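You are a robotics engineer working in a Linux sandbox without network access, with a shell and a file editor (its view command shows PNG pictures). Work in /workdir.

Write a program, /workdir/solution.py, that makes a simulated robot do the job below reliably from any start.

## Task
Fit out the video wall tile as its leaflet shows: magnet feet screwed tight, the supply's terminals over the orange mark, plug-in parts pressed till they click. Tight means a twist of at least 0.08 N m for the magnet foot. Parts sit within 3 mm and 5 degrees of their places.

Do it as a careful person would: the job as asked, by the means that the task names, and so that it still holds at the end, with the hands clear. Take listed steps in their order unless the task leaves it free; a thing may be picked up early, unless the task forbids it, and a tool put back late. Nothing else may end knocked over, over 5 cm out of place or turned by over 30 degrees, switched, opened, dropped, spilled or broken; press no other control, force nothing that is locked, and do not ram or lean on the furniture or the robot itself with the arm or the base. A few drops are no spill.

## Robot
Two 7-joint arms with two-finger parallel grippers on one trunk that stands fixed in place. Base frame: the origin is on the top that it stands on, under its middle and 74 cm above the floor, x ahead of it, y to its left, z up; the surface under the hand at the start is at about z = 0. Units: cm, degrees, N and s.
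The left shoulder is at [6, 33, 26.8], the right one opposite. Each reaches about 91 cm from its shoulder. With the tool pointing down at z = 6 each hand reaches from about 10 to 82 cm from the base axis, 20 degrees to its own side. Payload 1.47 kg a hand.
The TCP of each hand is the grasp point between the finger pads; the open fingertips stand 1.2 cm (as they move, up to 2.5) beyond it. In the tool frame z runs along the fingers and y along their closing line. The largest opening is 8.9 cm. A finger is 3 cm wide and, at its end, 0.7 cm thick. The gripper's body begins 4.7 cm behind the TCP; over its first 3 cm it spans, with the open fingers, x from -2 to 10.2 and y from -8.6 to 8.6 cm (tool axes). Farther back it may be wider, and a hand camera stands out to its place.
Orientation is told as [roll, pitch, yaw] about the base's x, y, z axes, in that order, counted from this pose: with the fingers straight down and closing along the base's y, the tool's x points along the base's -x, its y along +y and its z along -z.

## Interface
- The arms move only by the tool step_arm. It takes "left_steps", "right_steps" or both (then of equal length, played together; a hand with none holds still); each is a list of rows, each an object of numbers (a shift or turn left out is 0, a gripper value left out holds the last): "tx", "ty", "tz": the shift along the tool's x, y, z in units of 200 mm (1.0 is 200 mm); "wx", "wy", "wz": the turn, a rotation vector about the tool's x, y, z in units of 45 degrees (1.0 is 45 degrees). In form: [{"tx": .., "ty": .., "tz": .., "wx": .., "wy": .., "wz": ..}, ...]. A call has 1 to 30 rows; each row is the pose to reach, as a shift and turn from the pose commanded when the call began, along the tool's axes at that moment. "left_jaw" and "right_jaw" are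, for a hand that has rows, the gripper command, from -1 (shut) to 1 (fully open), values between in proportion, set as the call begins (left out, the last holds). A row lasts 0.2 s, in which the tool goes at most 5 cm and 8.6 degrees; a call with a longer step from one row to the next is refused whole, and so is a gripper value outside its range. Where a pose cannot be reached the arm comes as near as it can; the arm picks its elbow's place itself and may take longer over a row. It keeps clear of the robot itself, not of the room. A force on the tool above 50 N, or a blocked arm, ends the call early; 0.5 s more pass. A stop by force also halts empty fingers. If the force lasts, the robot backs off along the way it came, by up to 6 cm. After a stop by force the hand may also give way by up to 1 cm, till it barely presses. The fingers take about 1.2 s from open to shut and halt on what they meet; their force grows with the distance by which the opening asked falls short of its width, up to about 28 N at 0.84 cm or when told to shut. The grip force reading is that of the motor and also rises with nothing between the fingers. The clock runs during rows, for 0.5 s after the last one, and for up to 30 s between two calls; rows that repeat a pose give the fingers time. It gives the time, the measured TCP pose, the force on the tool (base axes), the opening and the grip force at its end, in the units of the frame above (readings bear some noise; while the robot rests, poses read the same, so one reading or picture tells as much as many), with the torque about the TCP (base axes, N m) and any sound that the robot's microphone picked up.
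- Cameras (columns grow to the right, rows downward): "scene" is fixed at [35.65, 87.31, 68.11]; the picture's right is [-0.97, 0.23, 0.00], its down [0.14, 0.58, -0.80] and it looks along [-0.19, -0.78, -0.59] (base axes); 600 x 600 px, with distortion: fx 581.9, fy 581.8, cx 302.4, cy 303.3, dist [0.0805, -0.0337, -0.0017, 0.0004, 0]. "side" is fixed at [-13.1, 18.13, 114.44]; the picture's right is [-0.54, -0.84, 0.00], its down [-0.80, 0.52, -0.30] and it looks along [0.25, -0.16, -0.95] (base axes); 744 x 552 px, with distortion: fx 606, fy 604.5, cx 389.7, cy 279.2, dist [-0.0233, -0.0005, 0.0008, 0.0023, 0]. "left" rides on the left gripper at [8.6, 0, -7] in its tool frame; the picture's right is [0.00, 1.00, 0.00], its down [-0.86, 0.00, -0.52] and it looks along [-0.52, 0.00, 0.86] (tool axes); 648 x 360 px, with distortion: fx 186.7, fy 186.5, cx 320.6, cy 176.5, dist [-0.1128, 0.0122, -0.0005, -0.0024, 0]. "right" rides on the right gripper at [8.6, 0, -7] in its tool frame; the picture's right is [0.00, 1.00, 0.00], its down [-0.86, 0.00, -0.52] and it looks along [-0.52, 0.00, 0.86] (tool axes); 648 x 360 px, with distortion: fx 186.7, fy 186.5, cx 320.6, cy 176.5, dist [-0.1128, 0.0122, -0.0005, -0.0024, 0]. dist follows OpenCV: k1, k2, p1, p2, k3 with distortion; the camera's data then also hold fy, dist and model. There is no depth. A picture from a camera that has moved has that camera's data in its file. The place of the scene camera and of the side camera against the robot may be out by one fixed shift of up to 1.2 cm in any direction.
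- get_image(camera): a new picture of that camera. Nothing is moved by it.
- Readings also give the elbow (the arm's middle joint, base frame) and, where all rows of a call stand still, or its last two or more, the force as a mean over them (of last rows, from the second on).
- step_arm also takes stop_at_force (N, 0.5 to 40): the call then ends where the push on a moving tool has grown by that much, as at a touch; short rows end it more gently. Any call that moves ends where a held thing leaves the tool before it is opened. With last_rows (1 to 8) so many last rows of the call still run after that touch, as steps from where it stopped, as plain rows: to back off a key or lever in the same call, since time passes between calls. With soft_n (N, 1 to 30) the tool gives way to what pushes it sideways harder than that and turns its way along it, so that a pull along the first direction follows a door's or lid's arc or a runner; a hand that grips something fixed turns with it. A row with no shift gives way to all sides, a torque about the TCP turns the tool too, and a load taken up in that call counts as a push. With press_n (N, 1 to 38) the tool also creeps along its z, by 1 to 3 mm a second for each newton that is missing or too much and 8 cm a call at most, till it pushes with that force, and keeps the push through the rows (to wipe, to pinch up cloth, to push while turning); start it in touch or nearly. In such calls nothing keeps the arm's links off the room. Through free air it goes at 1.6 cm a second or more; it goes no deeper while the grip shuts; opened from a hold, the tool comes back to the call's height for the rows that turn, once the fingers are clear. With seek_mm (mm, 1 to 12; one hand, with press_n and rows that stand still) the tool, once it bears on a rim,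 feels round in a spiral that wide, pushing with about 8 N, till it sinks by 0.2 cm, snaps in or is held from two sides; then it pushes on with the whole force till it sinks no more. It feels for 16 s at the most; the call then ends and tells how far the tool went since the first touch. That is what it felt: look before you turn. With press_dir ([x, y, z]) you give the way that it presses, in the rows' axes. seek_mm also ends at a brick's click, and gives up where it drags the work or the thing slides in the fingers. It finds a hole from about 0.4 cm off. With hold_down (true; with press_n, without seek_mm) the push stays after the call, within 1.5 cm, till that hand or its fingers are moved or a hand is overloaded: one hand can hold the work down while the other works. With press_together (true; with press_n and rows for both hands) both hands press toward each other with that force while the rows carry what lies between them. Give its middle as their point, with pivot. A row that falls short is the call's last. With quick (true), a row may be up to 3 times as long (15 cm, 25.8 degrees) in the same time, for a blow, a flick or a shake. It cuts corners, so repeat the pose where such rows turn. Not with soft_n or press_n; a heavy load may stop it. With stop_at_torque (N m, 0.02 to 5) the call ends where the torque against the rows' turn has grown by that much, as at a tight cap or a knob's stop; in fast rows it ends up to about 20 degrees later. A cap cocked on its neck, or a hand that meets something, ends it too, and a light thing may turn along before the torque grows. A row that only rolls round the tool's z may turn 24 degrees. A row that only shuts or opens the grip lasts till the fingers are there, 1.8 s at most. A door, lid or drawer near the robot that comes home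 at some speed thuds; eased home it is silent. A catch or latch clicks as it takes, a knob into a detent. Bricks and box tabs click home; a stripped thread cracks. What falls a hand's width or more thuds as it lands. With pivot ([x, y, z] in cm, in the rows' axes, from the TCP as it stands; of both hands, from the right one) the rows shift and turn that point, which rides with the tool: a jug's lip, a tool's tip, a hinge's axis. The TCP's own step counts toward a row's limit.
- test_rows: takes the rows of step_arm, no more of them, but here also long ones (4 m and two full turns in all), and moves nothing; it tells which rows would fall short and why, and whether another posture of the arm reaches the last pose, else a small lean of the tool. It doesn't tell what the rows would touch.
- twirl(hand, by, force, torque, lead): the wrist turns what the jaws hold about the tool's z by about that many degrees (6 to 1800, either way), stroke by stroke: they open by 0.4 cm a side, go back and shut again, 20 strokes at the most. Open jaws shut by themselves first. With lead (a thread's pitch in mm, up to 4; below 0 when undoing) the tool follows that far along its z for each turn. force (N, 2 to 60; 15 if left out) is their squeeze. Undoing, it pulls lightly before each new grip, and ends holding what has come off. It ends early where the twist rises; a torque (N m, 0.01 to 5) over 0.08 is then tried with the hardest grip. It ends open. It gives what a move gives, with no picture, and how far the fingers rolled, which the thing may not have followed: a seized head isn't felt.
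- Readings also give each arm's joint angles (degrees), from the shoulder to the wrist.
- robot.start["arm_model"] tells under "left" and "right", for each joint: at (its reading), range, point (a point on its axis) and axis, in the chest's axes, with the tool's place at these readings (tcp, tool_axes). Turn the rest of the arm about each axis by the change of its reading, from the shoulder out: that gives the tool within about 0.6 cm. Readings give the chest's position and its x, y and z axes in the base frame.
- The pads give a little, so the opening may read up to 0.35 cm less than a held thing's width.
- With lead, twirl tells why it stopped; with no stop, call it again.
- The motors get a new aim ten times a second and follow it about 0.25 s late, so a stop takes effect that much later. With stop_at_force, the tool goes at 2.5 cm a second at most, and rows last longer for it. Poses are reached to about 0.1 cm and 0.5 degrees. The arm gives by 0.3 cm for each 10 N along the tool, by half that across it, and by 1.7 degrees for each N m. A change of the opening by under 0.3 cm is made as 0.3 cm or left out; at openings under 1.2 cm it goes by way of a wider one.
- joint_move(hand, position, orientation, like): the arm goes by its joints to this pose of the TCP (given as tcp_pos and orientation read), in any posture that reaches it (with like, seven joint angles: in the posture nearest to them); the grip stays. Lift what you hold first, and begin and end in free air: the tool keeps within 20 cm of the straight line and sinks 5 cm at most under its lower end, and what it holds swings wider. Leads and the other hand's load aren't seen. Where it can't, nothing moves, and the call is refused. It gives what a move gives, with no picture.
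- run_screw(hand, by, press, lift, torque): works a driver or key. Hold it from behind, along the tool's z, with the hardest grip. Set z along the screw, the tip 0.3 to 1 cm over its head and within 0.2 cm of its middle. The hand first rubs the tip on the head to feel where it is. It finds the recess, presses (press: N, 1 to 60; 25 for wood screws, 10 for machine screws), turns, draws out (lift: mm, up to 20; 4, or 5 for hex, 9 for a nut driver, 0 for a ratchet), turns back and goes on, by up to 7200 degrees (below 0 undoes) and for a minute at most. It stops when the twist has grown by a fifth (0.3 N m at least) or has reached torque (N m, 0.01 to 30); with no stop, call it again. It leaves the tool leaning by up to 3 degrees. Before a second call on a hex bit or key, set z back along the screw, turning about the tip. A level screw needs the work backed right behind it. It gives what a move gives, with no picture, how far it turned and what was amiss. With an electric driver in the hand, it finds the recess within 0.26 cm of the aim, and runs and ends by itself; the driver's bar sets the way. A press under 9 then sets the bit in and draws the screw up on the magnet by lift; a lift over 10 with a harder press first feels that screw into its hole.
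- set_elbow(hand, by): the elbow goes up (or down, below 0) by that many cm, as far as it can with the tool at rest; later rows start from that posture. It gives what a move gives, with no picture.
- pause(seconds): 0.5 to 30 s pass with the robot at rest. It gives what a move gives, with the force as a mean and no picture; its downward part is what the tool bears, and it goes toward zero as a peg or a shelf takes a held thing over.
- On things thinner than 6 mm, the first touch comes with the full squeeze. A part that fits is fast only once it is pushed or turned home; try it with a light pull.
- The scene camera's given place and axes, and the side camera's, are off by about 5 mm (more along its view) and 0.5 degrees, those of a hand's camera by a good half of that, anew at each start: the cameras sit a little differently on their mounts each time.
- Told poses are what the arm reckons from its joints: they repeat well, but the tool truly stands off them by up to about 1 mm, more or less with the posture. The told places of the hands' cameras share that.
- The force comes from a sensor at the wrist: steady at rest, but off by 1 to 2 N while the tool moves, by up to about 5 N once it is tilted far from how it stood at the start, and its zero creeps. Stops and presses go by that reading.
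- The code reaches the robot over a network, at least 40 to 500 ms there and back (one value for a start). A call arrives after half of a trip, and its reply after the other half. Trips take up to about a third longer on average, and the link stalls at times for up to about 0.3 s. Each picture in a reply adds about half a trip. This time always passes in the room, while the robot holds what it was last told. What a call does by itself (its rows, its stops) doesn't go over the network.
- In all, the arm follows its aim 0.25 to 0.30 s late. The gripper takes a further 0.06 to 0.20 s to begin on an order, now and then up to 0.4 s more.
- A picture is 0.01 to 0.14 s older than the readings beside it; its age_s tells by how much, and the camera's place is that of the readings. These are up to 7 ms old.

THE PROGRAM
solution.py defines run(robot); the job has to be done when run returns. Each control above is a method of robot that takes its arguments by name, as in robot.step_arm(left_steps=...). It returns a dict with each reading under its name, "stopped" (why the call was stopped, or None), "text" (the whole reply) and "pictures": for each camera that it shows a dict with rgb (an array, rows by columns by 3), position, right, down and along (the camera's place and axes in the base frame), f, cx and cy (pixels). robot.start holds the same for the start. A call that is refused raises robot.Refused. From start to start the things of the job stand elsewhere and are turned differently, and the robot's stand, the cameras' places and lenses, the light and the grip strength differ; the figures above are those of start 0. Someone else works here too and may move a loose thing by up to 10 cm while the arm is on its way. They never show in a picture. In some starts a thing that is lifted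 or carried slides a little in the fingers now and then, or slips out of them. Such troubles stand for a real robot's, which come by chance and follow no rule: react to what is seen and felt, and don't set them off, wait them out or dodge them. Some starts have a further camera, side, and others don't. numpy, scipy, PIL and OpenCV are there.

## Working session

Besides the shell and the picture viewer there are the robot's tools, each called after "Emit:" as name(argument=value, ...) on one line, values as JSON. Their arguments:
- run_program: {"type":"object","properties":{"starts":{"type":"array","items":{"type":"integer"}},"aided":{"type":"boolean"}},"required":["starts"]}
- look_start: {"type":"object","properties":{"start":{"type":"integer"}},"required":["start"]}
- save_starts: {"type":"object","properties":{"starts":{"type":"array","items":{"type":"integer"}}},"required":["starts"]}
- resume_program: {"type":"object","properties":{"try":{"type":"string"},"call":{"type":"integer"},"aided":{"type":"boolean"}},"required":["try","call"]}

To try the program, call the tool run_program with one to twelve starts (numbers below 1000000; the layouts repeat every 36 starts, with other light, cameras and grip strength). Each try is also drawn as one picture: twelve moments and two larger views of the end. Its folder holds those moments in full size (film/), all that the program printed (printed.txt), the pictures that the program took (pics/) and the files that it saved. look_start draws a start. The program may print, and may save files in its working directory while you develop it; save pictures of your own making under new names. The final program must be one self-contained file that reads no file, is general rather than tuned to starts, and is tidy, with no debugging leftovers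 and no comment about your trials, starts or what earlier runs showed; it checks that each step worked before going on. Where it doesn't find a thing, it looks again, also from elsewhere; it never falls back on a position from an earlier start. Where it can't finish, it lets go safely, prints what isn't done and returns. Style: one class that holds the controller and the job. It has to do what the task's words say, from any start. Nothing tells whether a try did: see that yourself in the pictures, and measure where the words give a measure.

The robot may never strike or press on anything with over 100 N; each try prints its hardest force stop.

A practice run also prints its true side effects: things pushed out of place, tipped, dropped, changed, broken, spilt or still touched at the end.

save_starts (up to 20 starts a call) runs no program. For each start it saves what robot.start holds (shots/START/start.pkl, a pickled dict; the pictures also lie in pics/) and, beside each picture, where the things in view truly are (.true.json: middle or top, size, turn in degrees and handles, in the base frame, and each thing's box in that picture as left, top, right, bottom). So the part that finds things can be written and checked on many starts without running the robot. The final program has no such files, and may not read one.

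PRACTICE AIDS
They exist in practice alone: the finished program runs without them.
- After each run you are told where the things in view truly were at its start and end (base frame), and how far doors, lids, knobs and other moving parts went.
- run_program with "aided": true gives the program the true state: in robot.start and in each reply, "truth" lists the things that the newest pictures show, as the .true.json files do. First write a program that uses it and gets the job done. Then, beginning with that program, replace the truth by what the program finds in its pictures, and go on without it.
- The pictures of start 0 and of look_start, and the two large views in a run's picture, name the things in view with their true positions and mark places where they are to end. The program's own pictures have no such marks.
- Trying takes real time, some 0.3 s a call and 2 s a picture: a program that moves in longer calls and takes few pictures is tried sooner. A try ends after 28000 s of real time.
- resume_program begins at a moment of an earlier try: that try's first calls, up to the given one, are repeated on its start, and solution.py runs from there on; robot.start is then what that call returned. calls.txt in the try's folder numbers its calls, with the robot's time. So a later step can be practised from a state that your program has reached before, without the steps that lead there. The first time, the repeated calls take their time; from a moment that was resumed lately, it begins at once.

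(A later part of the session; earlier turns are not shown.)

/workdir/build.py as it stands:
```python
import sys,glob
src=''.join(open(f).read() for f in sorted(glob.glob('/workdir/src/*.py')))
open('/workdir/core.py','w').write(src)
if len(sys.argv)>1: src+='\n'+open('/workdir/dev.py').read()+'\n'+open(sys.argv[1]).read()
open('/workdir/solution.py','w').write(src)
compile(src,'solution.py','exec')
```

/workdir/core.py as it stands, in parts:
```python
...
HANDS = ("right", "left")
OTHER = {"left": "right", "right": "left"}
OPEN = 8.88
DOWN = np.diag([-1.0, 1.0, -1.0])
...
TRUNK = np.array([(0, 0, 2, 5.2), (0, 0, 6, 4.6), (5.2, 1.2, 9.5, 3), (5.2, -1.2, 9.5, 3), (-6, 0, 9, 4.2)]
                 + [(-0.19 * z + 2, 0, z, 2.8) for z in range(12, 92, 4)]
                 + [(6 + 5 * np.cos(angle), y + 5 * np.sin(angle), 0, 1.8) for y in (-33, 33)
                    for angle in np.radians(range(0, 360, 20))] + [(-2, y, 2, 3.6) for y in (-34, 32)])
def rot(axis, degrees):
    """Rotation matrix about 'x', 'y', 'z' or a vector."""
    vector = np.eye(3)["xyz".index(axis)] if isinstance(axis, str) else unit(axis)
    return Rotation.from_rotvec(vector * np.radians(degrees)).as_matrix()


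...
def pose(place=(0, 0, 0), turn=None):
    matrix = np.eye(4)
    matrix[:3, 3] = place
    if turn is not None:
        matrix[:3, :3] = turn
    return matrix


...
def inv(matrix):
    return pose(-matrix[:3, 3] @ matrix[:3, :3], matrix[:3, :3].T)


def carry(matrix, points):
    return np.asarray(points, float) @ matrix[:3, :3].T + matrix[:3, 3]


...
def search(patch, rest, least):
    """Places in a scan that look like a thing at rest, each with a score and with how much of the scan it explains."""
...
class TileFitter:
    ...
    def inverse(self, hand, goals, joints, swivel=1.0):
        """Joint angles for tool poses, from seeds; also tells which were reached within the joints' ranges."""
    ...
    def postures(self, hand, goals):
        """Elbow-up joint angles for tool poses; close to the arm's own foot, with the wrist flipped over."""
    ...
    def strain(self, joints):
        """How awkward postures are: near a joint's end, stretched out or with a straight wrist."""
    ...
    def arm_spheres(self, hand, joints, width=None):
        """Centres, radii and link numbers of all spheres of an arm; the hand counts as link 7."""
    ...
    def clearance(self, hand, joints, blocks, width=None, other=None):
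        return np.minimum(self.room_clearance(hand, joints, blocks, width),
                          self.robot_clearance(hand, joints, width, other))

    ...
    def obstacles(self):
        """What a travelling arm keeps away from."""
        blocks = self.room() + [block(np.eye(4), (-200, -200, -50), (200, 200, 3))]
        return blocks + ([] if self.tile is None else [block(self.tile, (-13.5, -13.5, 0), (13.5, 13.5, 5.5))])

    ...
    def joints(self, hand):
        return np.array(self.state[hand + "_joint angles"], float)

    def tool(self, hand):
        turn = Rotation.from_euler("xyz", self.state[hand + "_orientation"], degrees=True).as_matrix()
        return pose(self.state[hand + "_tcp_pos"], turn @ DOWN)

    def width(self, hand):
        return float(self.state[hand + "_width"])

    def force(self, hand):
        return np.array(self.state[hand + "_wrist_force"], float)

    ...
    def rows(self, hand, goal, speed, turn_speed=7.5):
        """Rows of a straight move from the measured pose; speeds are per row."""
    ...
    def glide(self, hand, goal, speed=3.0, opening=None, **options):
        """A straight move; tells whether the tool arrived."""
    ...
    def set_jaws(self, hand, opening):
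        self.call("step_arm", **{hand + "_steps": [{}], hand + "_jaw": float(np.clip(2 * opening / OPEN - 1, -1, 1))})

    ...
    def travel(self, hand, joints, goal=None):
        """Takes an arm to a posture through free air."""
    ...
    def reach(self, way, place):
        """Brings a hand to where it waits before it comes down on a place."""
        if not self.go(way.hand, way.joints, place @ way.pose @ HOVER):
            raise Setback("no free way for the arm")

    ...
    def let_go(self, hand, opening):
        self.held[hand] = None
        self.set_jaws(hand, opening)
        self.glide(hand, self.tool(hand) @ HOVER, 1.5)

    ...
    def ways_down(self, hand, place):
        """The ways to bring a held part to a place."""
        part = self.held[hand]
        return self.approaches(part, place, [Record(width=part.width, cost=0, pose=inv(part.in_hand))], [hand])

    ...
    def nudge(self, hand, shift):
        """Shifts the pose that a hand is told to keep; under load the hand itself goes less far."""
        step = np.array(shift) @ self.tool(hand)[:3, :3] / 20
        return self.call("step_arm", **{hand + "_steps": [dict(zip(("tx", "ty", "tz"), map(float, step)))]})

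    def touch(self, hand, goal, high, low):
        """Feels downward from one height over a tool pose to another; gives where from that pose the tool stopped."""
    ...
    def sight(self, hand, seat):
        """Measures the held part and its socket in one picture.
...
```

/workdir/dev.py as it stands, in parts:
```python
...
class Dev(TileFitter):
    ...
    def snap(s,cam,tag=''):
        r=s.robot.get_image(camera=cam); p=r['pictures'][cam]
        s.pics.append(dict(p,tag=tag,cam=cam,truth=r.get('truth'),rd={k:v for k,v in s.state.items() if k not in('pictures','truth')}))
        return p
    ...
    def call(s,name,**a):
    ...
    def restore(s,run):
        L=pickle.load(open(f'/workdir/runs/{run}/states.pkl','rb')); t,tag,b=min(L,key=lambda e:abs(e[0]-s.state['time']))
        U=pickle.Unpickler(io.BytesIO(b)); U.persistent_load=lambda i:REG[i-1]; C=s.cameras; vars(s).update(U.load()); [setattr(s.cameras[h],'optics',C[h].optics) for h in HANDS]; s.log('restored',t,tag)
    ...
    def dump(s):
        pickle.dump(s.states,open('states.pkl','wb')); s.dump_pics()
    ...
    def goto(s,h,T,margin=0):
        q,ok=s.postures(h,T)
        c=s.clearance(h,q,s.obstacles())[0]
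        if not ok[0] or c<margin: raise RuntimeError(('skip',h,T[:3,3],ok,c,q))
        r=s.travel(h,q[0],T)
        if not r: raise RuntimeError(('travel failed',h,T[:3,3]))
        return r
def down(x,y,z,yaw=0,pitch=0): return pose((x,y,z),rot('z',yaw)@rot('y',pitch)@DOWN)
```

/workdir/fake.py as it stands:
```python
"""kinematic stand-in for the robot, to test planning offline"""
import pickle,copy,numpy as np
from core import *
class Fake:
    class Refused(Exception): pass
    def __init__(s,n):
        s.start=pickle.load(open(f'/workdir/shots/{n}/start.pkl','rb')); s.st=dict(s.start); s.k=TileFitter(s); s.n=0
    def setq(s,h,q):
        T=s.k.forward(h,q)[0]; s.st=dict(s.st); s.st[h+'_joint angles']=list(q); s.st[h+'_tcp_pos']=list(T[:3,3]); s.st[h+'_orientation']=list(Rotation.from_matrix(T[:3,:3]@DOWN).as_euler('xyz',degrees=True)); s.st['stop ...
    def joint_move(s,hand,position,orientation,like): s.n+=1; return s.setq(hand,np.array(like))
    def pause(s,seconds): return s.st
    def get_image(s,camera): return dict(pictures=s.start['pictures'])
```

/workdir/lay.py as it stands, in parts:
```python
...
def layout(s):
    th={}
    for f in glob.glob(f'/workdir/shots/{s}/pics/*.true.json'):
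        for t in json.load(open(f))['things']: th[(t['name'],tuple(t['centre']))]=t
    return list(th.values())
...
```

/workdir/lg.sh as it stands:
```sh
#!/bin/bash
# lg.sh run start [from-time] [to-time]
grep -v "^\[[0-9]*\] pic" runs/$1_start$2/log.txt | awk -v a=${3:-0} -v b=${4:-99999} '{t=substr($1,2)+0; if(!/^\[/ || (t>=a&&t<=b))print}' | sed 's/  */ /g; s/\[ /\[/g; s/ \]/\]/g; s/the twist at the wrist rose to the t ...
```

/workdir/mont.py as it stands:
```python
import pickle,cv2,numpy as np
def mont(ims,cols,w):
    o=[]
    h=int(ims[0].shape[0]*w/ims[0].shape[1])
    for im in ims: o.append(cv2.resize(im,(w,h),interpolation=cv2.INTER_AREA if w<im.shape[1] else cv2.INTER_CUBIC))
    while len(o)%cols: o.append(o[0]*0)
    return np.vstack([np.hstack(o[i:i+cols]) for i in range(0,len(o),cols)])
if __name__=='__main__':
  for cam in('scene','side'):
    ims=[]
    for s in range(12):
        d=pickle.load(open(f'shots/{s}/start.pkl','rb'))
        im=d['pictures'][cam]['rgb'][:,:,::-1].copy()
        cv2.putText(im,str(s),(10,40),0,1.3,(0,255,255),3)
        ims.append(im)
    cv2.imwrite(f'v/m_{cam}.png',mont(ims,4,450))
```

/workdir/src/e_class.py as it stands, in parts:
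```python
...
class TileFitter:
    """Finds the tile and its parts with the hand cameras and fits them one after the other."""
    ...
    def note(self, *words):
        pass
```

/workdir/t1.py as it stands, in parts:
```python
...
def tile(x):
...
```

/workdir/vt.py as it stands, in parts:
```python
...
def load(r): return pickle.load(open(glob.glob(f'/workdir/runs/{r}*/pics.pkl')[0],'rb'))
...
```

```bash
cd /workdir && ./lg.sh 018 0
```

```text
[1173] restored 1162.9 install
[1180] in hand [-0.02 -0.03 0.] -1.81 0.67 0.68
[1180] tile [0.04 -0.03 -0.05] 0.39 0.65 [0. 0.] 0.0
[1183] track 0 0 [0.03 0.02 0.01] [0.03 0.02 0.03] [-0.01 -0.06 -0.08]
[1185] track 0.1 0 [0.04 -0.01 0.07] [-0.11 0.06 -0.03] [0.06 -0.02 -0.]
[1187] track 0 0 [-0.02 -0.02 -0.02] [-0.01 0. -0.] [-0.02 0.02 0.01]
[1190] track 0 0.1 [0.05 0.05 -0.] [0. -0.1 0.02] [-0.03 0.02 -0.05]
[1193] track 0 -0.1 [0.02 0.02 0.07] [-0.01 0.02 -0.02] [-0. 0.01 -0.]
[1195] track 0 0 [-0.03 0.02 0.02] [-0.01 -0.03 -0.08] [0. 0.01 0.04]
[1200] 0 0.45 reached [0.04 0.48] h 0.58 0.57 F [-0.99 -1.4 -4.4] lever [-0.39 1.28]
[1205] 0 -0.45 reached [-0. -0.42] h 0.58 0.57 F [-1. -1.2 -4.2] lever [-1.36 1.41]
[1210] -0.5 0 reached [-0.47 0.06] h 0.55 0.54 F [-1.69 -1.61 -4.6] lever [-0.74 1.58]
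[1215] -0.3 0 reached [-0.3 -0.02] h 0.55 0.55 F [-1.39 -1.31 -4.3] lever [-1.25 0.76]
[1220] -0.2 0 reached [-0.24 -0.03] h 0.58 0.55 F [-1.2 -0.8 -3.3] lever [-0.93 1.71]
[1225] -0.1 0 reached [-0.07 0.06] h 0.69 0.67 F [0.59 1.8 -1.8] lever [1.68 -0.52]
[1230] -0.05 0 reached [-0.04 0.07] h 0.67 0.63 F [-1.1 -1.1 -3.5] lever [0.18 -0.1]
[1236] 0 0 reached [-0.02 0.06] h 0.67 0.63 F [-0.7 -0.5 -2.4] lever [-0.28 -1.4]
[1240] 0.05 0 reached [0.06 0.1] h 0.7 0.67 F [0.2 -1.2 -2.8] lever [1.55 0.71]
[1246] 0.1 0 reached [0.12 0.05] h 0.67 0.64 F [-1.1 -1.1 -3.5] lever [0.18 -0.1]
[1250] 0.2 0 reached [0.22 0.07] h 0.7 0.53 F [-0.6 -0. -0.6] lever [0.01 -11.67]
[1256] 0.3 0 reached [0.35 0.] h 0.57 0.55 F [0.6 -1.2 -3.5] lever [1.14 1.99]
[1261] 0.5 0 reached [0.47 0.03] h 0.54 0.53 F [-1.3 -1.11 -4.] lever [2.57 0.67]
[1266] 0 -0.2 reached [-0.01 -0.18] h 0.57 0.57 F [-0.7 -1. -3.9] lever [0.84 1.36]
[1271] 0 -0.1 reached [0.04 0.03] h 0.71 0.67 F [-0.31 1.6 -2.5] lever [0.41 -2.91]
[1276] 0 0.1 reached [0.02 0.04] h 0.72 0.63 F [-0.7 -1. -3.7] lever [-0.19 0.35]
[1281] 0 0.2 reached [0.03 0.15] h 0.73 0.68 F [-1. -1. -2.5] lever [1.32 0.53]
```

```bash
cd /workdir && cat > job2.py <<'E'
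def run(robot):
    s=Dev(robot); s.restore('016_start0'); h='right'; part=s.held[h]; seat=part.seat
    way=s.ways_down(h,s.tile@seat)[0]; s.reach(way,s.tile@seat); s.glide(h,pose((0,0,3.5))@s.tile@seat@way.pose)
    keep=part.in_hand; seated,ray=s.sight(h,seat); spot=seated@part.in_hand; part.in_hand=keep; seated=spot@inv(keep)
    R=seated[:3,:3]
    r=s.touch(h,seated@pose((0,.05,0)),.95,-.1); m0=np.array(s.state['right_moment']); f0=s.force(h); s.snap(h,'t')
    for i in range(16):
        s.nudge(h,(*0.022*(s.force(h)-f0)[:2],-.15)); F=(s.force(h)-f0)@R; M=(np.array(s.state['right_moment'])-m0)@R
        s.note((s.tool(h)[:3,3]-seated[:3,3])@R,'F',F,'M',M,s.sounds,s.width(h))
        if s.sounds or F[2]<-44: break
    s.snap(h,'t'); s.let_go(h,4.5); s.snap(h,'t')
    s.dump()
E
python3 build.py job2.py
```

```text
(no output)
```

Emit:
resume_program(try="016_start0", call=374, aided=true)

```text
start 0: the program ran to its end; ended at 1200 s after 30 calls; force stops 0; side effects: none; picture: runs/019_start0/film.png
truly, at the start (base frame, cm): power supply middle [3.6, -16.5, 1.5], turned 55.0 degrees; hub cover middle [27.8, -31.1, 1.5], turned -95.0 degrees; magnet foot middle [54.5, 21.3, 1.2], turned -119.0 degrees; magnet foot middle [8.3, 16.2, 1.2], turned -174.0 degrees; magnet foot middle [29.8, 23.0, 1.2], turned -123.0 degrees; magnet foot middle [13.2, 16.2, 1.2], turned -156.0 degrees; locating pin middle [17.2, 34.8, 0.7], turned 54.0 degrees; locating pin middle [10.6, 24.3, 0.7], turned -157.0 degrees; side lock middle [46.0, 33.7, 0.8], turned -79.0 degrees; side lock middle [13.2, 1.1, 0.8], turned -3.0 degrees; power inlet middle [39.2, -37.2, 1.4], turned -96.0 degrees; power outlet middle [40.0, -26.7, 1.4], turned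 93.0 degrees; carrying handle middle [34.1, 34.1, 0.7], turned -15.0 degrees; hub board middle [60.3, -36.9, 0.9], turned -52.0 degrees; receiving card middle [38.5, -48.6, 0.8], turned 37.0 degrees; tile leaflet middle [57.1, -3.9, 13.3], turned -90.0 degrees
truly, at the end (base frame, cm): power supply middle [3.6, -16.5, 1.5], turned 55.0 degrees; hub cover middle [27.8, -31.1, 1.5], turned -95.0 degrees; magnet foot middle [41.6, -14.1, 3.9], turned -96.0 degrees; magnet foot middle [41.5, 6.1, 3.9], turned 74.0 degrees; magnet foot middle [21.3, 6.0, 3.9], turned -115.0 degrees; magnet foot middle [21.4, -14.2, 3.9], turned -110.0 degrees; locating pin middle [17.2, 34.8, 0.7], turned 54.0 degrees; locating pin middle [10.6, 24.3, 0.7], turned -157.0 degrees; side lock middle [46.0, 33.7, 0.8], turned -79.0 degrees; side lock middle [13.2, 1.1, 0.8], turned -3.0 degrees; power inlet middle [39.2, -37.2, 1.4], turned -96.0 degrees; power outlet middle [40.0, -26.7, 1.4], turned 93.0 degrees; carrying handle middle [34.1, 34.1, 0.7], turned -15.0 degrees; hub board middle [32.8, -4.0, 3.4], turned -90.0 degrees; receiving card middle [32.8, -4.0, 4.0], turned -90.0 degrees; video wall tile middle [31.4, -4.0, 2.2], turned -90.0 degrees
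```

```bash
cd /workdir && ./lg.sh 019 0
```

```text
[1173] restored 1162.9 install
[1180] TRUE right [-0.03 -0.01 -0.04] tilt 1 0.3
[1180] in hand [-0.02 -0.03 -0.] -1.84 0.67 0.69
[1180] tile [0.04 -0.02 -0.05] 0.39 0.65 [0. 0.] 0.0
[1184] [0. 0.08 -0.67] F [-1. -0.9 -2.] M [0.01 -0.01 0.01] 3.0
[1185] [0. 0.08 -0.65] F [0.2 -1.1 -3.] M [0.03 0. 0.01] 3.0
[1186] [0.03 0.08 -0.58] F [-1.3 -0.71 -6.2] M [0.02 -0.04 0.02] 3.0
[1187] [0.05 0.08 -0.54] F [-2.49 -1.61 -9.1] M [0.03 -0.06 0.02] 3.0
[1188] [0.05 0.06 -0.52] F [-1.59 -1.91 -10.9] M [0.07 -0.06 0.01] 3.0
[1188] [0.05 0.06 -0.5] F [-0.89 -2.3 -12.9] M [0.08 -0.03 0.04] 3.0
[1189] [0.05 0.05 -0.5] F [-1.8 -1.21 -14.4] M [0.04 -0.06 0.01] 3.0
[1190] [0.06 0.05 -0.47] F [-3.19 -2.71 -18.5] M [0.04 -0.09 0.02] 3.0
[1191] [0.07 0.07 -0.35] F [-1.59 -2.11 -18.5] M [0.11 -0.08 0.02] 3.0
[1192] [0.07 0.06 -0.33] F [-1.79 -1.51 -21.2] M [0.07 -0.08 0.02] 3.0
[1193] [0.07 0.06 -0.3] F [-2.49 -1.91 -23.3] M [0.11 -0.1 0.02] 3.0
[1193] [0.05 0.05 -0.32] F [-1.59 -2.31 -25.1] M [0.11 -0.09 0.02] 3.0
[1194] [0.06 0.05 -0.29] F [-2.19 -3.11 -27.2] M [0.11 -0.11 0.02] 3.0
[1195] [0.03 0.04 -0.24] F [-2.39 -2.21 -30.7] M [0.1 -0.09 0.02] 3.0
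[1196] [0.06 0.04 -0.03] F [0.5 -1.2 -27.7] M [0.11 -0.11 0.03] snap 3.0
```

```bash
cd /workdir && cat lay.py; cat > t14.py <<'E'
from lay import *
import numpy as np
for s in range(36):
    out=[]
    for t in layout(s):
        c=np.array(t['centre'][:2])
        for n,b in(('R',(6,-33)),('L',(6,33)),('M',(0,0))):
            d=np.linalg.norm(c-b)
            if d<(15 if n!='M' else 14) and 'holder' not in t['name']: out.append(f"{t['name'].split()[-1]}{'_' if t['tilt']>45 else ''} {n}{d:.1f}@{np.degrees(np.arctan2(*(c-b)[::-1])):.0f}")
    print(s,'; '.join(out))
E
python3 t14.py; grep -h refused runs/016*/log.txt | cut -c1-150 | sed 's/  */ /g' | uniq -f2 | head -40
```

```text
import json,glob,pickle,sys,numpy as np,cv2
def layout(s):
    th={}
    for f in glob.glob(f'/workdir/shots/{s}/pics/*.true.json'):
        for t in json.load(open(f))['things']: th[(t['name'],tuple(t['centre']))]=t
    return list(th.values())
if __name__=='__main__':
  from collections import Counter
  C=Counter()
  for s in range(36):
    L=layout(s); parts='power hub magnet_f locating side carrying receiving'
    ex=[(t['name'],t['centre'][:2],t['yaw']) for t in L if t['name'] in('tile leaflet','video wall tile','lock holder','magnet holder') or not any(t['name'].startswith(p.replace('_',' ')) for p in parts.split())]
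    odd=[(t['name'],t['tilt'],t['foot_top_z']) for t in L if (t['name'],t['tilt'],t['foot_top_z'][0]) not in [(n,0,0) for n in('power supply','hub cover','magnet foot','power inlet','power outlet','hub board','receiving card','tile leaflet','lock holder','magnet holder')]+[(n,90,0) for n in('locating pin','side lock','carrying handle')] and t['name']!='video wall tile']
    for t in L: C[(t['name'],tuple(t['size']))]+=1
    print(s,len(L),ex,odd)
  print(C)
def tile_xy(s):
    for t in layout(s):
        c=t['centre']
        if t['name']=='video wall tile': return np.array(c[:2])
        if t['name']=='lock holder': return np.array(c[:2])+[-7,-27]
        if t['name']=='tile leaflet': return np.array([round((c[0]-25.9-31.5)/5)*5+31.5,round((c[1]+4)/5)*5-4])
    return {29:np.array([36.5,-44.]),33:np.array([36.5,1.])}[s]
0 pin_ L11.3@9; pin_ L9.8@-62; lock_ M13.2@5
1 foot M10.5@-90; pin_ R11.7@112; pin_ R10.0@39
2 foot L11.5@-80; foot M11.8@-5
3 foot L14.0@-69; foot R11.0@26; lock_ M11.9@-8
4 foot M9.6@70; inlet R11.8@81
5 inlet R14.9@-52
6 foot R12.0@74
7 foot M13.8@4
8 
9 foot R11.7@-38; foot R11.2@57; pin_ M12.6@-24
10 lock_ L13.2@-29
11 pin_ R12.9@35; inlet R12.6@-58
12 foot L13.4@1
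13 
14 foot L12.9@-11
15 foot M11.0@14; foot M13.9@50; lock_ L14.6@-65; inlet R12.7@54
16 pin_ L11.3@-83; lock_ M10.8@-52
17 
18 foot L13.2@-6; lock_ M10.2@-1
19 foot M12.7@14; pin_ L13.4@-9
20 foot M12.6@-3; lock_ M12.7@-36; handle_ L13.9@-81; card R12.3@86
21 card R10.5@-7
22 foot R14.1@59; board R13.5@-69
23 foot R14.0@61; foot M9.1@-40
24 supply R14.5@27; foot L12.2@-9
25 board R10.3@-5
26 foot M13.5@-24
27 foot L10.0@-86; lock_ L11.0@9
28 foot L14.8@19; lock_ M12.3@21; lock_ L13.6@-118
29 
30 foot R14.7@26; pin_ R13.1@-12; lock_ R14.6@69
31 foot L13.0@-62; pin_ M13.7@-20; handle_ M12.6@35; board R12.6@37
32 foot M13.6@-10
33 supply R14.5@0; foot L12.0@27; foot L11.9@-58; lock_ L12.6@-11
34 foot M12.2@36; inlet R14.8@59
35 inlet R14.7@-67
[764] refused right [ 17.81 -19.53 11.98] [ 66.82 -46.54 6.23 173. -16.53 66.98 -12.61] it found no way there; nothing moved
[768] refused right [ 11.69 -23.2 9.75] [ 73.55 -45.54 0.08 175.09 -7.05 74.66 -103.08] it found no way there; nothing moved
[333] refused right [38. -1.47 14.05] [ 33.9 -3.82 -0.44 145.55 77.37 37.17 -121.25] it found no way there; nothing moved
[333] refused right [46. -1.47 14.05] [ 26.58 7.8 0.02 131.58 70.81 42.03 -119.6 ] it found no way there; nothing moved
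[333] refused right [46.5 6.61 14.05] [ 30.36 21.51 0.4 112.14 58.65 54.23 -118.85] it found no way there; nothing moved
[707] refused right [ 15.94 -28.06 9.49] [ 95.53 -48.35 -40.25 172.8 143.35 -53.99 14.67] it found no way there; nothing moved
[753] refused right [ 15.95 -28.06 9.49] [ 95.47 -48.31 -40.26 172.79 143.36 -53.97 14.6 ] it found no way there; nothing moved
[763] refused right [ 15.69 -26.9 9.75] [ 17.63 -45.54 -0.09 175.12 7.54 74.51 104.01] it found no way there; nothing moved
[766] refused right [ 17.77 -34.65 9.75] [ 8.71 -45.27 0.1 175.06 -9.1 73.88 -106.87] it found no way there; nothing moved
[769] refused right [ 15.69 -26.9 9.75] [ 17.63 -45.54 -0.09 175.12 7.54 74.51 104.01] it found no way there; nothing moved
[782] refused left [ 15.69 -26.9 9.75] [ 72.36 40.17 0.32 82.78 25.72 67.19 -29.61] it found no way there; nothing moved
[817] refused right [ 15.96 -28.05 9.49] [ 95.46 -48.24 -40.26 172.75 143.38 -53.93 14.54] it found no way there; nothing moved
[832] refused right [ 15.95 -28.07 9.49] [ 95.47 -48.31 -40.26 172.78 143.36 -53.97 -75.28] it found no way there; nothing moved
[882] refused right [ 15.95 -28.06 9.49] [ 95.48 -48.31 -40.26 172.79 143.36 -53.97 14.58] it found no way there; nothing moved
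[899] refused right [ 15.95 -28.07 9.49] [ 95.41 -48.33 -40.26 172.79 143.36 -53.98 14.53] it found no way there; nothing moved
[910] refused right [ 15.68 -26.86 9.75] [ 17.75 -45.53 -0.09 175.11 7.6 74.49 104.11] it found no way there; nothing moved
[913] refused right [ 17.76 -34.61 9.75] [ 8.83 -45.28 0.1 175.06 -9.04 73.9 -106.77] it found no way there; nothing moved
[913] refused right [ 15.68 -26.86 9.75] [ 17.75 -45.53 -0.09 175.11 7.6 74.49 104.11] it found no way there; nothing moved
[924] refused left [ 15.68 -26.86 9.75] [ 72.36 40.08 0.32 82.92 25.73 67.14 -29.64] it found no way there; nothing moved
[956] refused right [ 15.96 -28.06 9.49] [ 95.42 -48.29 -40.26 172.77 143.37 -53.95 14.52] it found no way there; nothing moved
[972] refused right [ 15.94 -28.06 9.49] [ 95.52 -48.38 -40.25 172.82 143.34 -54.01 14.6 ] it found no way there; nothing moved
```

```bash
cd /workdir && cat > job2.py <<'E'
import re
def run(robot):
    s=Dev(robot); D=[]
    s.travel('right',s.homes['right'][0]); s.goto('left',down(28,-12,16,180))
    def line(h,G):
        T=s.tool(h); steps=[s.rows(h,g,np.inf,np.inf)[-1] for g in G]
        return robot.test_rows(**{h+'_steps':steps})['text']
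    for z in(1.5,9):
      for b in(0,40,80):
        for yaw in range(0,360,45):
            s.goto('left',down(26,-12,16,yaw if yaw<=180 else yaw-360),-9) if s.postures('left',down(26,-12,16,yaw))[1][0] else None
            G=[down(6+d*np.cos(np.radians(b)),-33+d*np.sin(np.radians(b)),z,yaw) for d in np.arange(21,6.4,-.5)]
            t=line('left',G); D.append(('other',z,b,yaw,G,t,s.joints('left'),s.joints('right')))
    pickle.dump(D,open('d.pkl','wb'))
    for d in D[:3]: print(d[5][:600])
E
python3 build.py job2.py
```

```text
(no output)
```

Emit:
run_program(starts=[13])

```text
start 13: the program ran to its end; ended at 133 s after 101 calls; force stops 0; side effects: none; picture: runs/020_start13/film.png
truly, at the start (base frame, cm): power supply middle [30.5, -69.9, 1.5], turned 120.0 degrees; hub cover middle [17.9, -49.6, 1.5], turned 2.0 degrees; magnet foot middle [10.2, -17.0, 1.2], turned -37.0 degrees; magnet foot middle [18.6, -20.2, 1.2], turned -83.0 degrees; magnet foot middle [27.7, -13.2, 1.2], turned -149.0 degrees; magnet foot middle [54.3, -5.5, 1.2], turned -99.0 degrees; locating pin middle [20.7, -37.1, 0.6], turned 128.0 degrees; locating pin middle [9.2, -12.5, 0.7], turned -158.0 degrees; side lock middle [41.4, 10.5, 0.8], turned 88.0 degrees; side lock middle [13.6, 5.8, 0.8], turned -54.0 degrees; power inlet middle [32.5, -48.3, 1.4], turned 106.0 degrees; power outlet middle [40.5, -50.2, 1.4], turned -68.0 degrees; carrying handle middle [40.3, -12.6, 0.7], turned 176.0 degrees; hub board middle [49.4, -71.2, 0.9], turned -17.0 degrees; receiving card middle [52.0, -58.8, 0.8], turned 12.0 degrees; lock holder middle [43.5, -2.0, 0.7], turned -90.0 degrees
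truly, at the end (base frame, cm): power supply middle [30.5, -69.9, 1.5], turned 120.0 degrees; hub cover middle [17.9, -49.6, 1.5], turned 2.0 degrees; magnet foot middle [10.2, -17.0, 1.2], turned -37.0 degrees; magnet foot middle [18.6, -20.2, 1.2], turned -83.0 degrees; magnet foot middle [27.7, -13.2, 1.2], turned -149.0 degrees; magnet foot middle [54.3, -5.5, 1.2], turned -99.0 degrees; locating pin middle [20.7, -37.1, 0.6], turned 128.0 degrees; locating pin middle [9.2, -12.5, 0.7], turned -158.0 degrees; side lock middle [41.4, 10.5, 0.8], turned 88.0 degrees; side lock middle [13.6, 5.8, 0.8], turned -54.0 degrees; power inlet middle [32.5, -48.3, 1.4], turned 106.0 degrees; power outlet middle [40.5, -50.2, 1.4], turned -68.0 degrees; carrying handle middle [40.3, -12.6, 0.7], turned 176.0 degrees; hub board middle [49.4, -71.2, 0.9], turned -17.0 degrees; receiving card middle [52.0, -58.8, 0.8], turned 12.0 degrees; magnet holder middle [28.5, -2.0, 0.7], turned -90.0 degrees
left hand would fall short: row 6, 7, 8, 9, 10, 11, 12, 13, 14, 15, 16, 17, 18, 19, 20, 21, 22, 23, 24, 25, 26, 27, 28, 29, 30 (row 6: the arm would meet the robot's body; short by 0.5 cm and 0.0 degrees; no clear posture reaches the last pose from here)
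left hand would fall short: row 10, 11, 12, 13, 14, 15, 16, 17, 18, 19, 20, 21, 22, 23, 24, 25, 26, 27, 28, 29, 30 (row 10: the arm would meet the other arm; short by 0.5 cm and 0.0 degrees; no clear posture reaches the last pose from here)
left hand would fall short: row 9, 10, 11, 12, 13, 14, 15, 16, 17, 18, 19, 20, 21, 22, 23, 24, 25, 26, 27, 28, 29, 30 (row 9: the arm would meet the robot's body; short by 0.5 cm and 0.0 degrees; no clear posture reaches the last pose from here)
```

```bash
cd /workdir && cat > t14.py <<'E'
from vt import *
from fake import Fake
import re
k=TileFitter(Fake(13)); D=pickle.load(open('runs/020_start13/d.pkl','rb'))
for tag,z,b,yaw,G,t,ql,qr in D:
    m=re.search(r'\(row (\d+): ([^;]*);',t)
    if not m: print(z,b,yaw,t[:80]); continue
    i=int(m[1])-1; q,ok=k.inverse('left',np.array(G[max(i-1,0):i+1]),np.array([ql]*len(G[max(i-1,0):i+1])))
    c,r,l=k.arm_spheres('left',q,OPEN); c2,r2,l2=k.arm_spheres('right',qr,OPEN)
    d=np.linalg.norm(c[-1][:,None]-c2[0],axis=2)-r[:,None]-r2; a,e=np.unravel_index(d.argmin(),d.shape)
    dt=np.linalg.norm(c[-1][:,None]-TRUNK[:,:3],axis=2)-r[:,None]-TRUNK[:,3]
    print(z,b,yaw,'d',21-.5*i,m[2].replace('the arm would meet the ',''),'arm %.1f'%d.min(),'link',l[a],carry(inv(G[i]),c[-1][a]).round() if l[a]==7 else '',l2[e],'trunk %.1f'%dt.min(),'' if ok.all() else 'noik')
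E
python3 t14.py
```

```text
1.5 0 0 d 18.5 robot's body arm -0.8 link 5  2 trunk -0.3 
1.5 0 45 d 16.5 other arm arm -2.5 link 5  2 trunk -0.3 
1.5 0 90 d 17.0 robot's body arm -2.2 link 5  2 trunk -0.3 
1.5 0 135 d 16.5 other arm arm -2.4 link 5  2 trunk -0.3 
1.5 0 180 d 16.5 other arm arm -2.5 link 5  2 trunk -0.3 
1.5 0 225 d 16.5 other arm arm -2.6 link 5  2 trunk -0.3 
1.5 0 270 d 18.0 other arm arm -1.2 link 5  2 trunk -0.3 noik
1.5 0 315 d 16.5 other arm arm -2.2 link 5  2 trunk -0.3 
1.5 40 0 d 17.5 other arm arm 0.2 link 6  2 trunk -0.3 
1.5 40 45 d 17.5 other arm arm 0.2 link 6  2 trunk -0.3 
1.5 40 90 d 17.5 other arm arm 0.2 link 6  2 trunk -0.3 
1.5 40 135 d 17.5 other arm arm 0.2 link 6  2 trunk -0.3 
1.5 40 180 d 17.5 other arm arm 0.2 link 6  2 trunk -0.3 
1.5 40 225 d 17.5 other arm arm 0.2 link 6  2 trunk -0.3 
1.5 40 270 d 17.5 other arm arm 0.2 link 6  2 trunk -0.3 noik
1.5 40 315 d 17.5 other arm arm 0.2 link 6  2 trunk -0.3 
1.5 80 0 d 15.0 robot's body arm 1.9 link 6  2 trunk -0.3 
1.5 80 45 d 14.5 robot's body arm 1.4 link 7 [ 9.  0. -8.] 0 trunk -0.3 
1.5 80 90 d 16.5 robot's body arm 0.3 link 7 [ 9. -0. -8.] 0 trunk -0.3 
1.5 80 135 d 13.0 robot's body arm 0.5 link 6  2 trunk -0.3 
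1.5 80 180 d 15.0 robot's body arm 1.9 link 6  2 trunk -0.3 
1.5 80 225 d 12.5 other arm arm 0.2 link 6  2 trunk -0.3 
1.5 80 270 d 12.0 other arm arm -0.1 link 6  2 trunk -0.3 noik
1.5 80 315 d 13.0 robot's body arm 0.5 link 6  2 trunk -0.3 
9 0 0 d 17.5 robot's body arm -0.6 link 5  2 trunk -0.3 
9 0 45 d 16.5 other arm arm -1.5 link 5  2 trunk -0.3 
9 0 90 d 16.5 other arm arm -1.6 link 5  2 trunk -0.3 
9 0 135 d 16.0 other arm arm -1.7 link 5  2 trunk -0.3 
9 0 180 d 16.0 other arm arm -1.8 link 5  2 trunk -0.3 
9 0 225 d 16.0 other arm arm -1.9 link 5  2 trunk -0.3 
9 0 270 d 18.0 other arm arm -0.4 link 5  2 trunk -0.3 noik
9 0 315 d 16.0 other arm arm -1.5 link 5  2 trunk -0.3 
9 40 0 d 18.0 other arm arm -0.1 link 7 [  0.  -5. -17.] 2 trunk -0.3 
9 40 45 d 18.0 other arm arm 0.2 link 6  2 trunk -0.3 
9 40 90 d 17.5 other arm arm -0.3 link 6  2 trunk -0.3 
9 40 135 d 18.5 other arm arm -1.3 link 7 [ -0.   5. -17.] 2 trunk -0.3 
9 40 180 d 17.5 other arm arm -0.5 link 7 [ -0.   5. -17.] 2 trunk -0.3 
9 40 225 d 17.5 other arm arm -0.3 link 6  2 trunk -0.3 
9 40 270 d 17.5 other arm arm -0.3 link 6  2 trunk -0.3 noik
9 40 315 d 17.5 other arm arm -2.3 link 7 [  0.  -5. -17.] 2 trunk -0.3 
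9 80 0 d 17.5 other arm arm 1.3 link 6  2 trunk -0.3 
9 80 45 d 18.0 other arm arm 1.8 link 6  2 trunk -0.3 
9 80 90 d 18.0 other arm arm 1.8 link 6  2 trunk -0.3 
9 80 135 d 18.0 other arm arm 1.8 link 6  2 trunk -0.3 
9 80 180 d 18.0 other arm arm 1.8 link 6  2 trunk -0.3 
9 80 225 d 18.0 other arm arm 1.8 link 6  2 trunk -0.3 
9 80 270 d 18.0 other arm arm 1.8 link 6  2 trunk -0.3 noik
9 80 315 d 18.0 other arm arm 1.8 link 6  2 trunk -0.3 
```

```bash
cd /workdir && cat > job2.py <<'E'
import re
def run(robot):
    s=Dev(robot); D=[]; rg=np.random.default_rng(1); s.log=lambda *a:None
    for h in HANDS: s.travel(h,s.homes[h][0]); s.set_jaws(h,3.5)
    def line(h,G): return robot.test_rows(**{h+'_steps':[s.rows(h,g,np.inf,np.inf)[-1] for g in G]})['text']
    for h,what,J1,n in(('left','other',160,22),('left','other',100,22),('left','other',200,16),('left','mast',100,25),('right','own',100,45),('right','mast',100,20)):
        o=OTHER[h]; s.travel(h,s.homes[h][0]); q=s.homes[o][0].copy(); q[0]=np.sign(q[0])*J1; s.travel(o,q)
        c=np.array({'mast':(0,0),'own':s.arms[h].points[0,:2],'other':s.arms[o].points[0,:2]}[what]); done=0
        for _ in range(600):
            b=rg.uniform(-10,110) if what=='other' else rg.uniform(-80,80); lean=rg.choice([0,0,15,30,45]); z=rg.choice([1.5,6.5]); yaw=rg.uniform(0,360)
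            R=rot('z',b)@rot('y',lean)@rot('z',yaw)@DOWN; e=rot('z',b)[:,0]; d0=26 if what=='own' else 20
            S=pose(np.r_[c,10]+d0*e,R); q,ok=s.postures(h,S)
            if not ok[0] or s.clearance(h,q,s.obstacles())[0]<2.5 or s.strain(q)[0]>1.5 or not s.travel(h,q[0],S): continue
            G=[pose(np.r_[c,z]+d*e,R) for d in np.linspace(d0,d0-(18 if what=='own' else 14),29)]; t=line(h,G)
            m=re.search(r'\(row (\d+): ([^;]*);',t); q0=s.joints(h); acc=None
            if m and z>5 and int(m[1])>2:
                Q=[q0]
                for g in G: Q.append(s.inverse(h,g,[Q[-1]])[0][0])
                for back in range(2,min(9,int(m[1])),2):
                    i=int(m[1])-back; ang=Rotation.from_matrix(R@DOWN).as_euler('xyz',degrees=True)
                    try: s.call('joint_move',hand=h,position=G[i][:3,3].tolist(),orientation=ang.tolist(),like=Q[i+1].tolist()); acc=back; s.glide(h,S); break
                    except robot.Refused: acc=-1
            D.append((h,what,b,lean,yaw,z,G,t,q0,s.joints(o),acc)); done+=1
            if done>=n: break
    pickle.dump(D,open('d.pkl','wb'))
E
python3 build.py job2.py
cat > t14.py <<'E'
from vt import *
from fake import Fake
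import re
k=TileFitter(Fake(13)); D=pickle.load(open('runs/021_start13/d.pkl','rb')); k.state=dict(k.state,left_width=3.5,right_width=3.5)
rows=[]
for h,what,b,lean,yaw,z,G,t,q0,qo,acc in D:
    m=re.search(r'\(row (\d+): ([^;]*);',t)
    if not m: continue
    i=int(m[1])-1; q=q0
    if i==0: continue
    for g in G[:i+1]: q=k.inverse(h,g,[q])[0][0]
    c,r,l=k.arm_spheres(h,q); c=c[0]; c2,r2,l2=k.arm_spheres(OTHER[h],qo)
    C=np.vstack([c2[0],TRUNK[:,:3],c[l<=2]]); Rr=np.r_[r2,TRUNK[:,3],r[l<=2]]; N=[f'o{x}' for x in l2]+[f'T{j}' for j in range(len(TRUNK))]+[f's{x}' for x in l[l<=2]]
    d=np.linalg.norm(c[:,None]-C,axis=2)-r[:,None]-Rr; d[l<2]=99; d[np.ix_(l<5,np.arange(len(C))>=len(r2)+len(TRUNK))]=99
    a,e=np.unravel_index(d.argmin(),d.shape)
    rows.append((what,N[e],l[a],f"{d.min():.1f}",m[2].replace('the arm would meet ','')[:14],carry(inv(G[i]),c[a]).round().astype(int) if l[a]==7 else '',f"r{np.linalg.norm(G[i][:2,3]-(C[0,:2] if what=='other' else 0 if what=='mast' else c[0,:2])):.1f} l{lean} J4 {q[3]:.0f}",acc))
for r in sorted(rows,key=lambda r:r[:4]): print(*r)
E
```

```text
(no output)
```

Emit:
run_program(starts=[13])

```text
start 13: the program ran to its end; ended at 871 s after 558 calls; force stops 0; side effects: none; picture: runs/021_start13/film.png
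truly, at the start (base frame, cm): power supply middle [30.5, -69.9, 1.5], turned 120.0 degrees; hub cover middle [17.9, -49.6, 1.5], turned 2.0 degrees; magnet foot middle [10.2, -17.0, 1.2], turned -37.0 degrees; magnet foot middle [18.6, -20.2, 1.2], turned -83.0 degrees; magnet foot middle [27.7, -13.2, 1.2], turned -149.0 degrees; magnet foot middle [54.3, -5.5, 1.2], turned -99.0 degrees; locating pin middle [20.7, -37.1, 0.6], turned 128.0 degrees; locating pin middle [9.2, -12.5, 0.7], turned -158.0 degrees; side lock middle [41.4, 10.5, 0.8], turned 88.0 degrees; side lock middle [13.6, 5.8, 0.8], turned -54.0 degrees; power inlet middle [32.5, -48.3, 1.4], turned 106.0 degrees; power outlet middle [40.5, -50.2, 1.4], turned -68.0 degrees; carrying handle middle [40.3, -12.6, 0.7], turned 176.0 degrees; hub board middle [49.4, -71.2, 0.9], turned -17.0 degrees; receiving card middle [52.0, -58.8, 0.8], turned 12.0 degrees; lock holder middle [43.5, -2.0, 0.7], turned -90.0 degrees
truly, at the end (base frame, cm): power supply middle [30.5, -69.9, 1.5], turned 120.0 degrees; hub cover middle [17.9, -49.6, 1.5], turned 2.0 degrees; magnet foot middle [10.2, -17.0, 1.2], turned -37.0 degrees; magnet foot middle [18.6, -20.2, 1.2], turned -83.0 degrees; magnet foot middle [27.7, -13.2, 1.2], turned -149.0 degrees; magnet foot middle [54.3, -5.5, 1.2], turned -99.0 degrees; locating pin middle [20.7, -37.1, 0.6], turned 128.0 degrees; locating pin middle [9.2, -12.5, 0.7], turned -158.0 degrees; side lock middle [41.4, 10.5, 0.8], turned 88.0 degrees; side lock middle [13.6, 5.8, 0.8], turned -54.0 degrees; power inlet middle [32.5, -48.3, 1.4], turned 106.0 degrees; power outlet middle [40.5, -50.2, 1.4], turned -68.0 degrees; carrying handle middle [40.3, -12.6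, 0.7], turned 176.0 degrees; hub board middle [49.4, -71.2, 0.9], turned -17.0 degrees; receiving card middle [52.0, -58.8, 0.8], turned 12.0 degrees; magnet holder middle [28.5, -2.0, 0.7], turned -90.0 degrees
```

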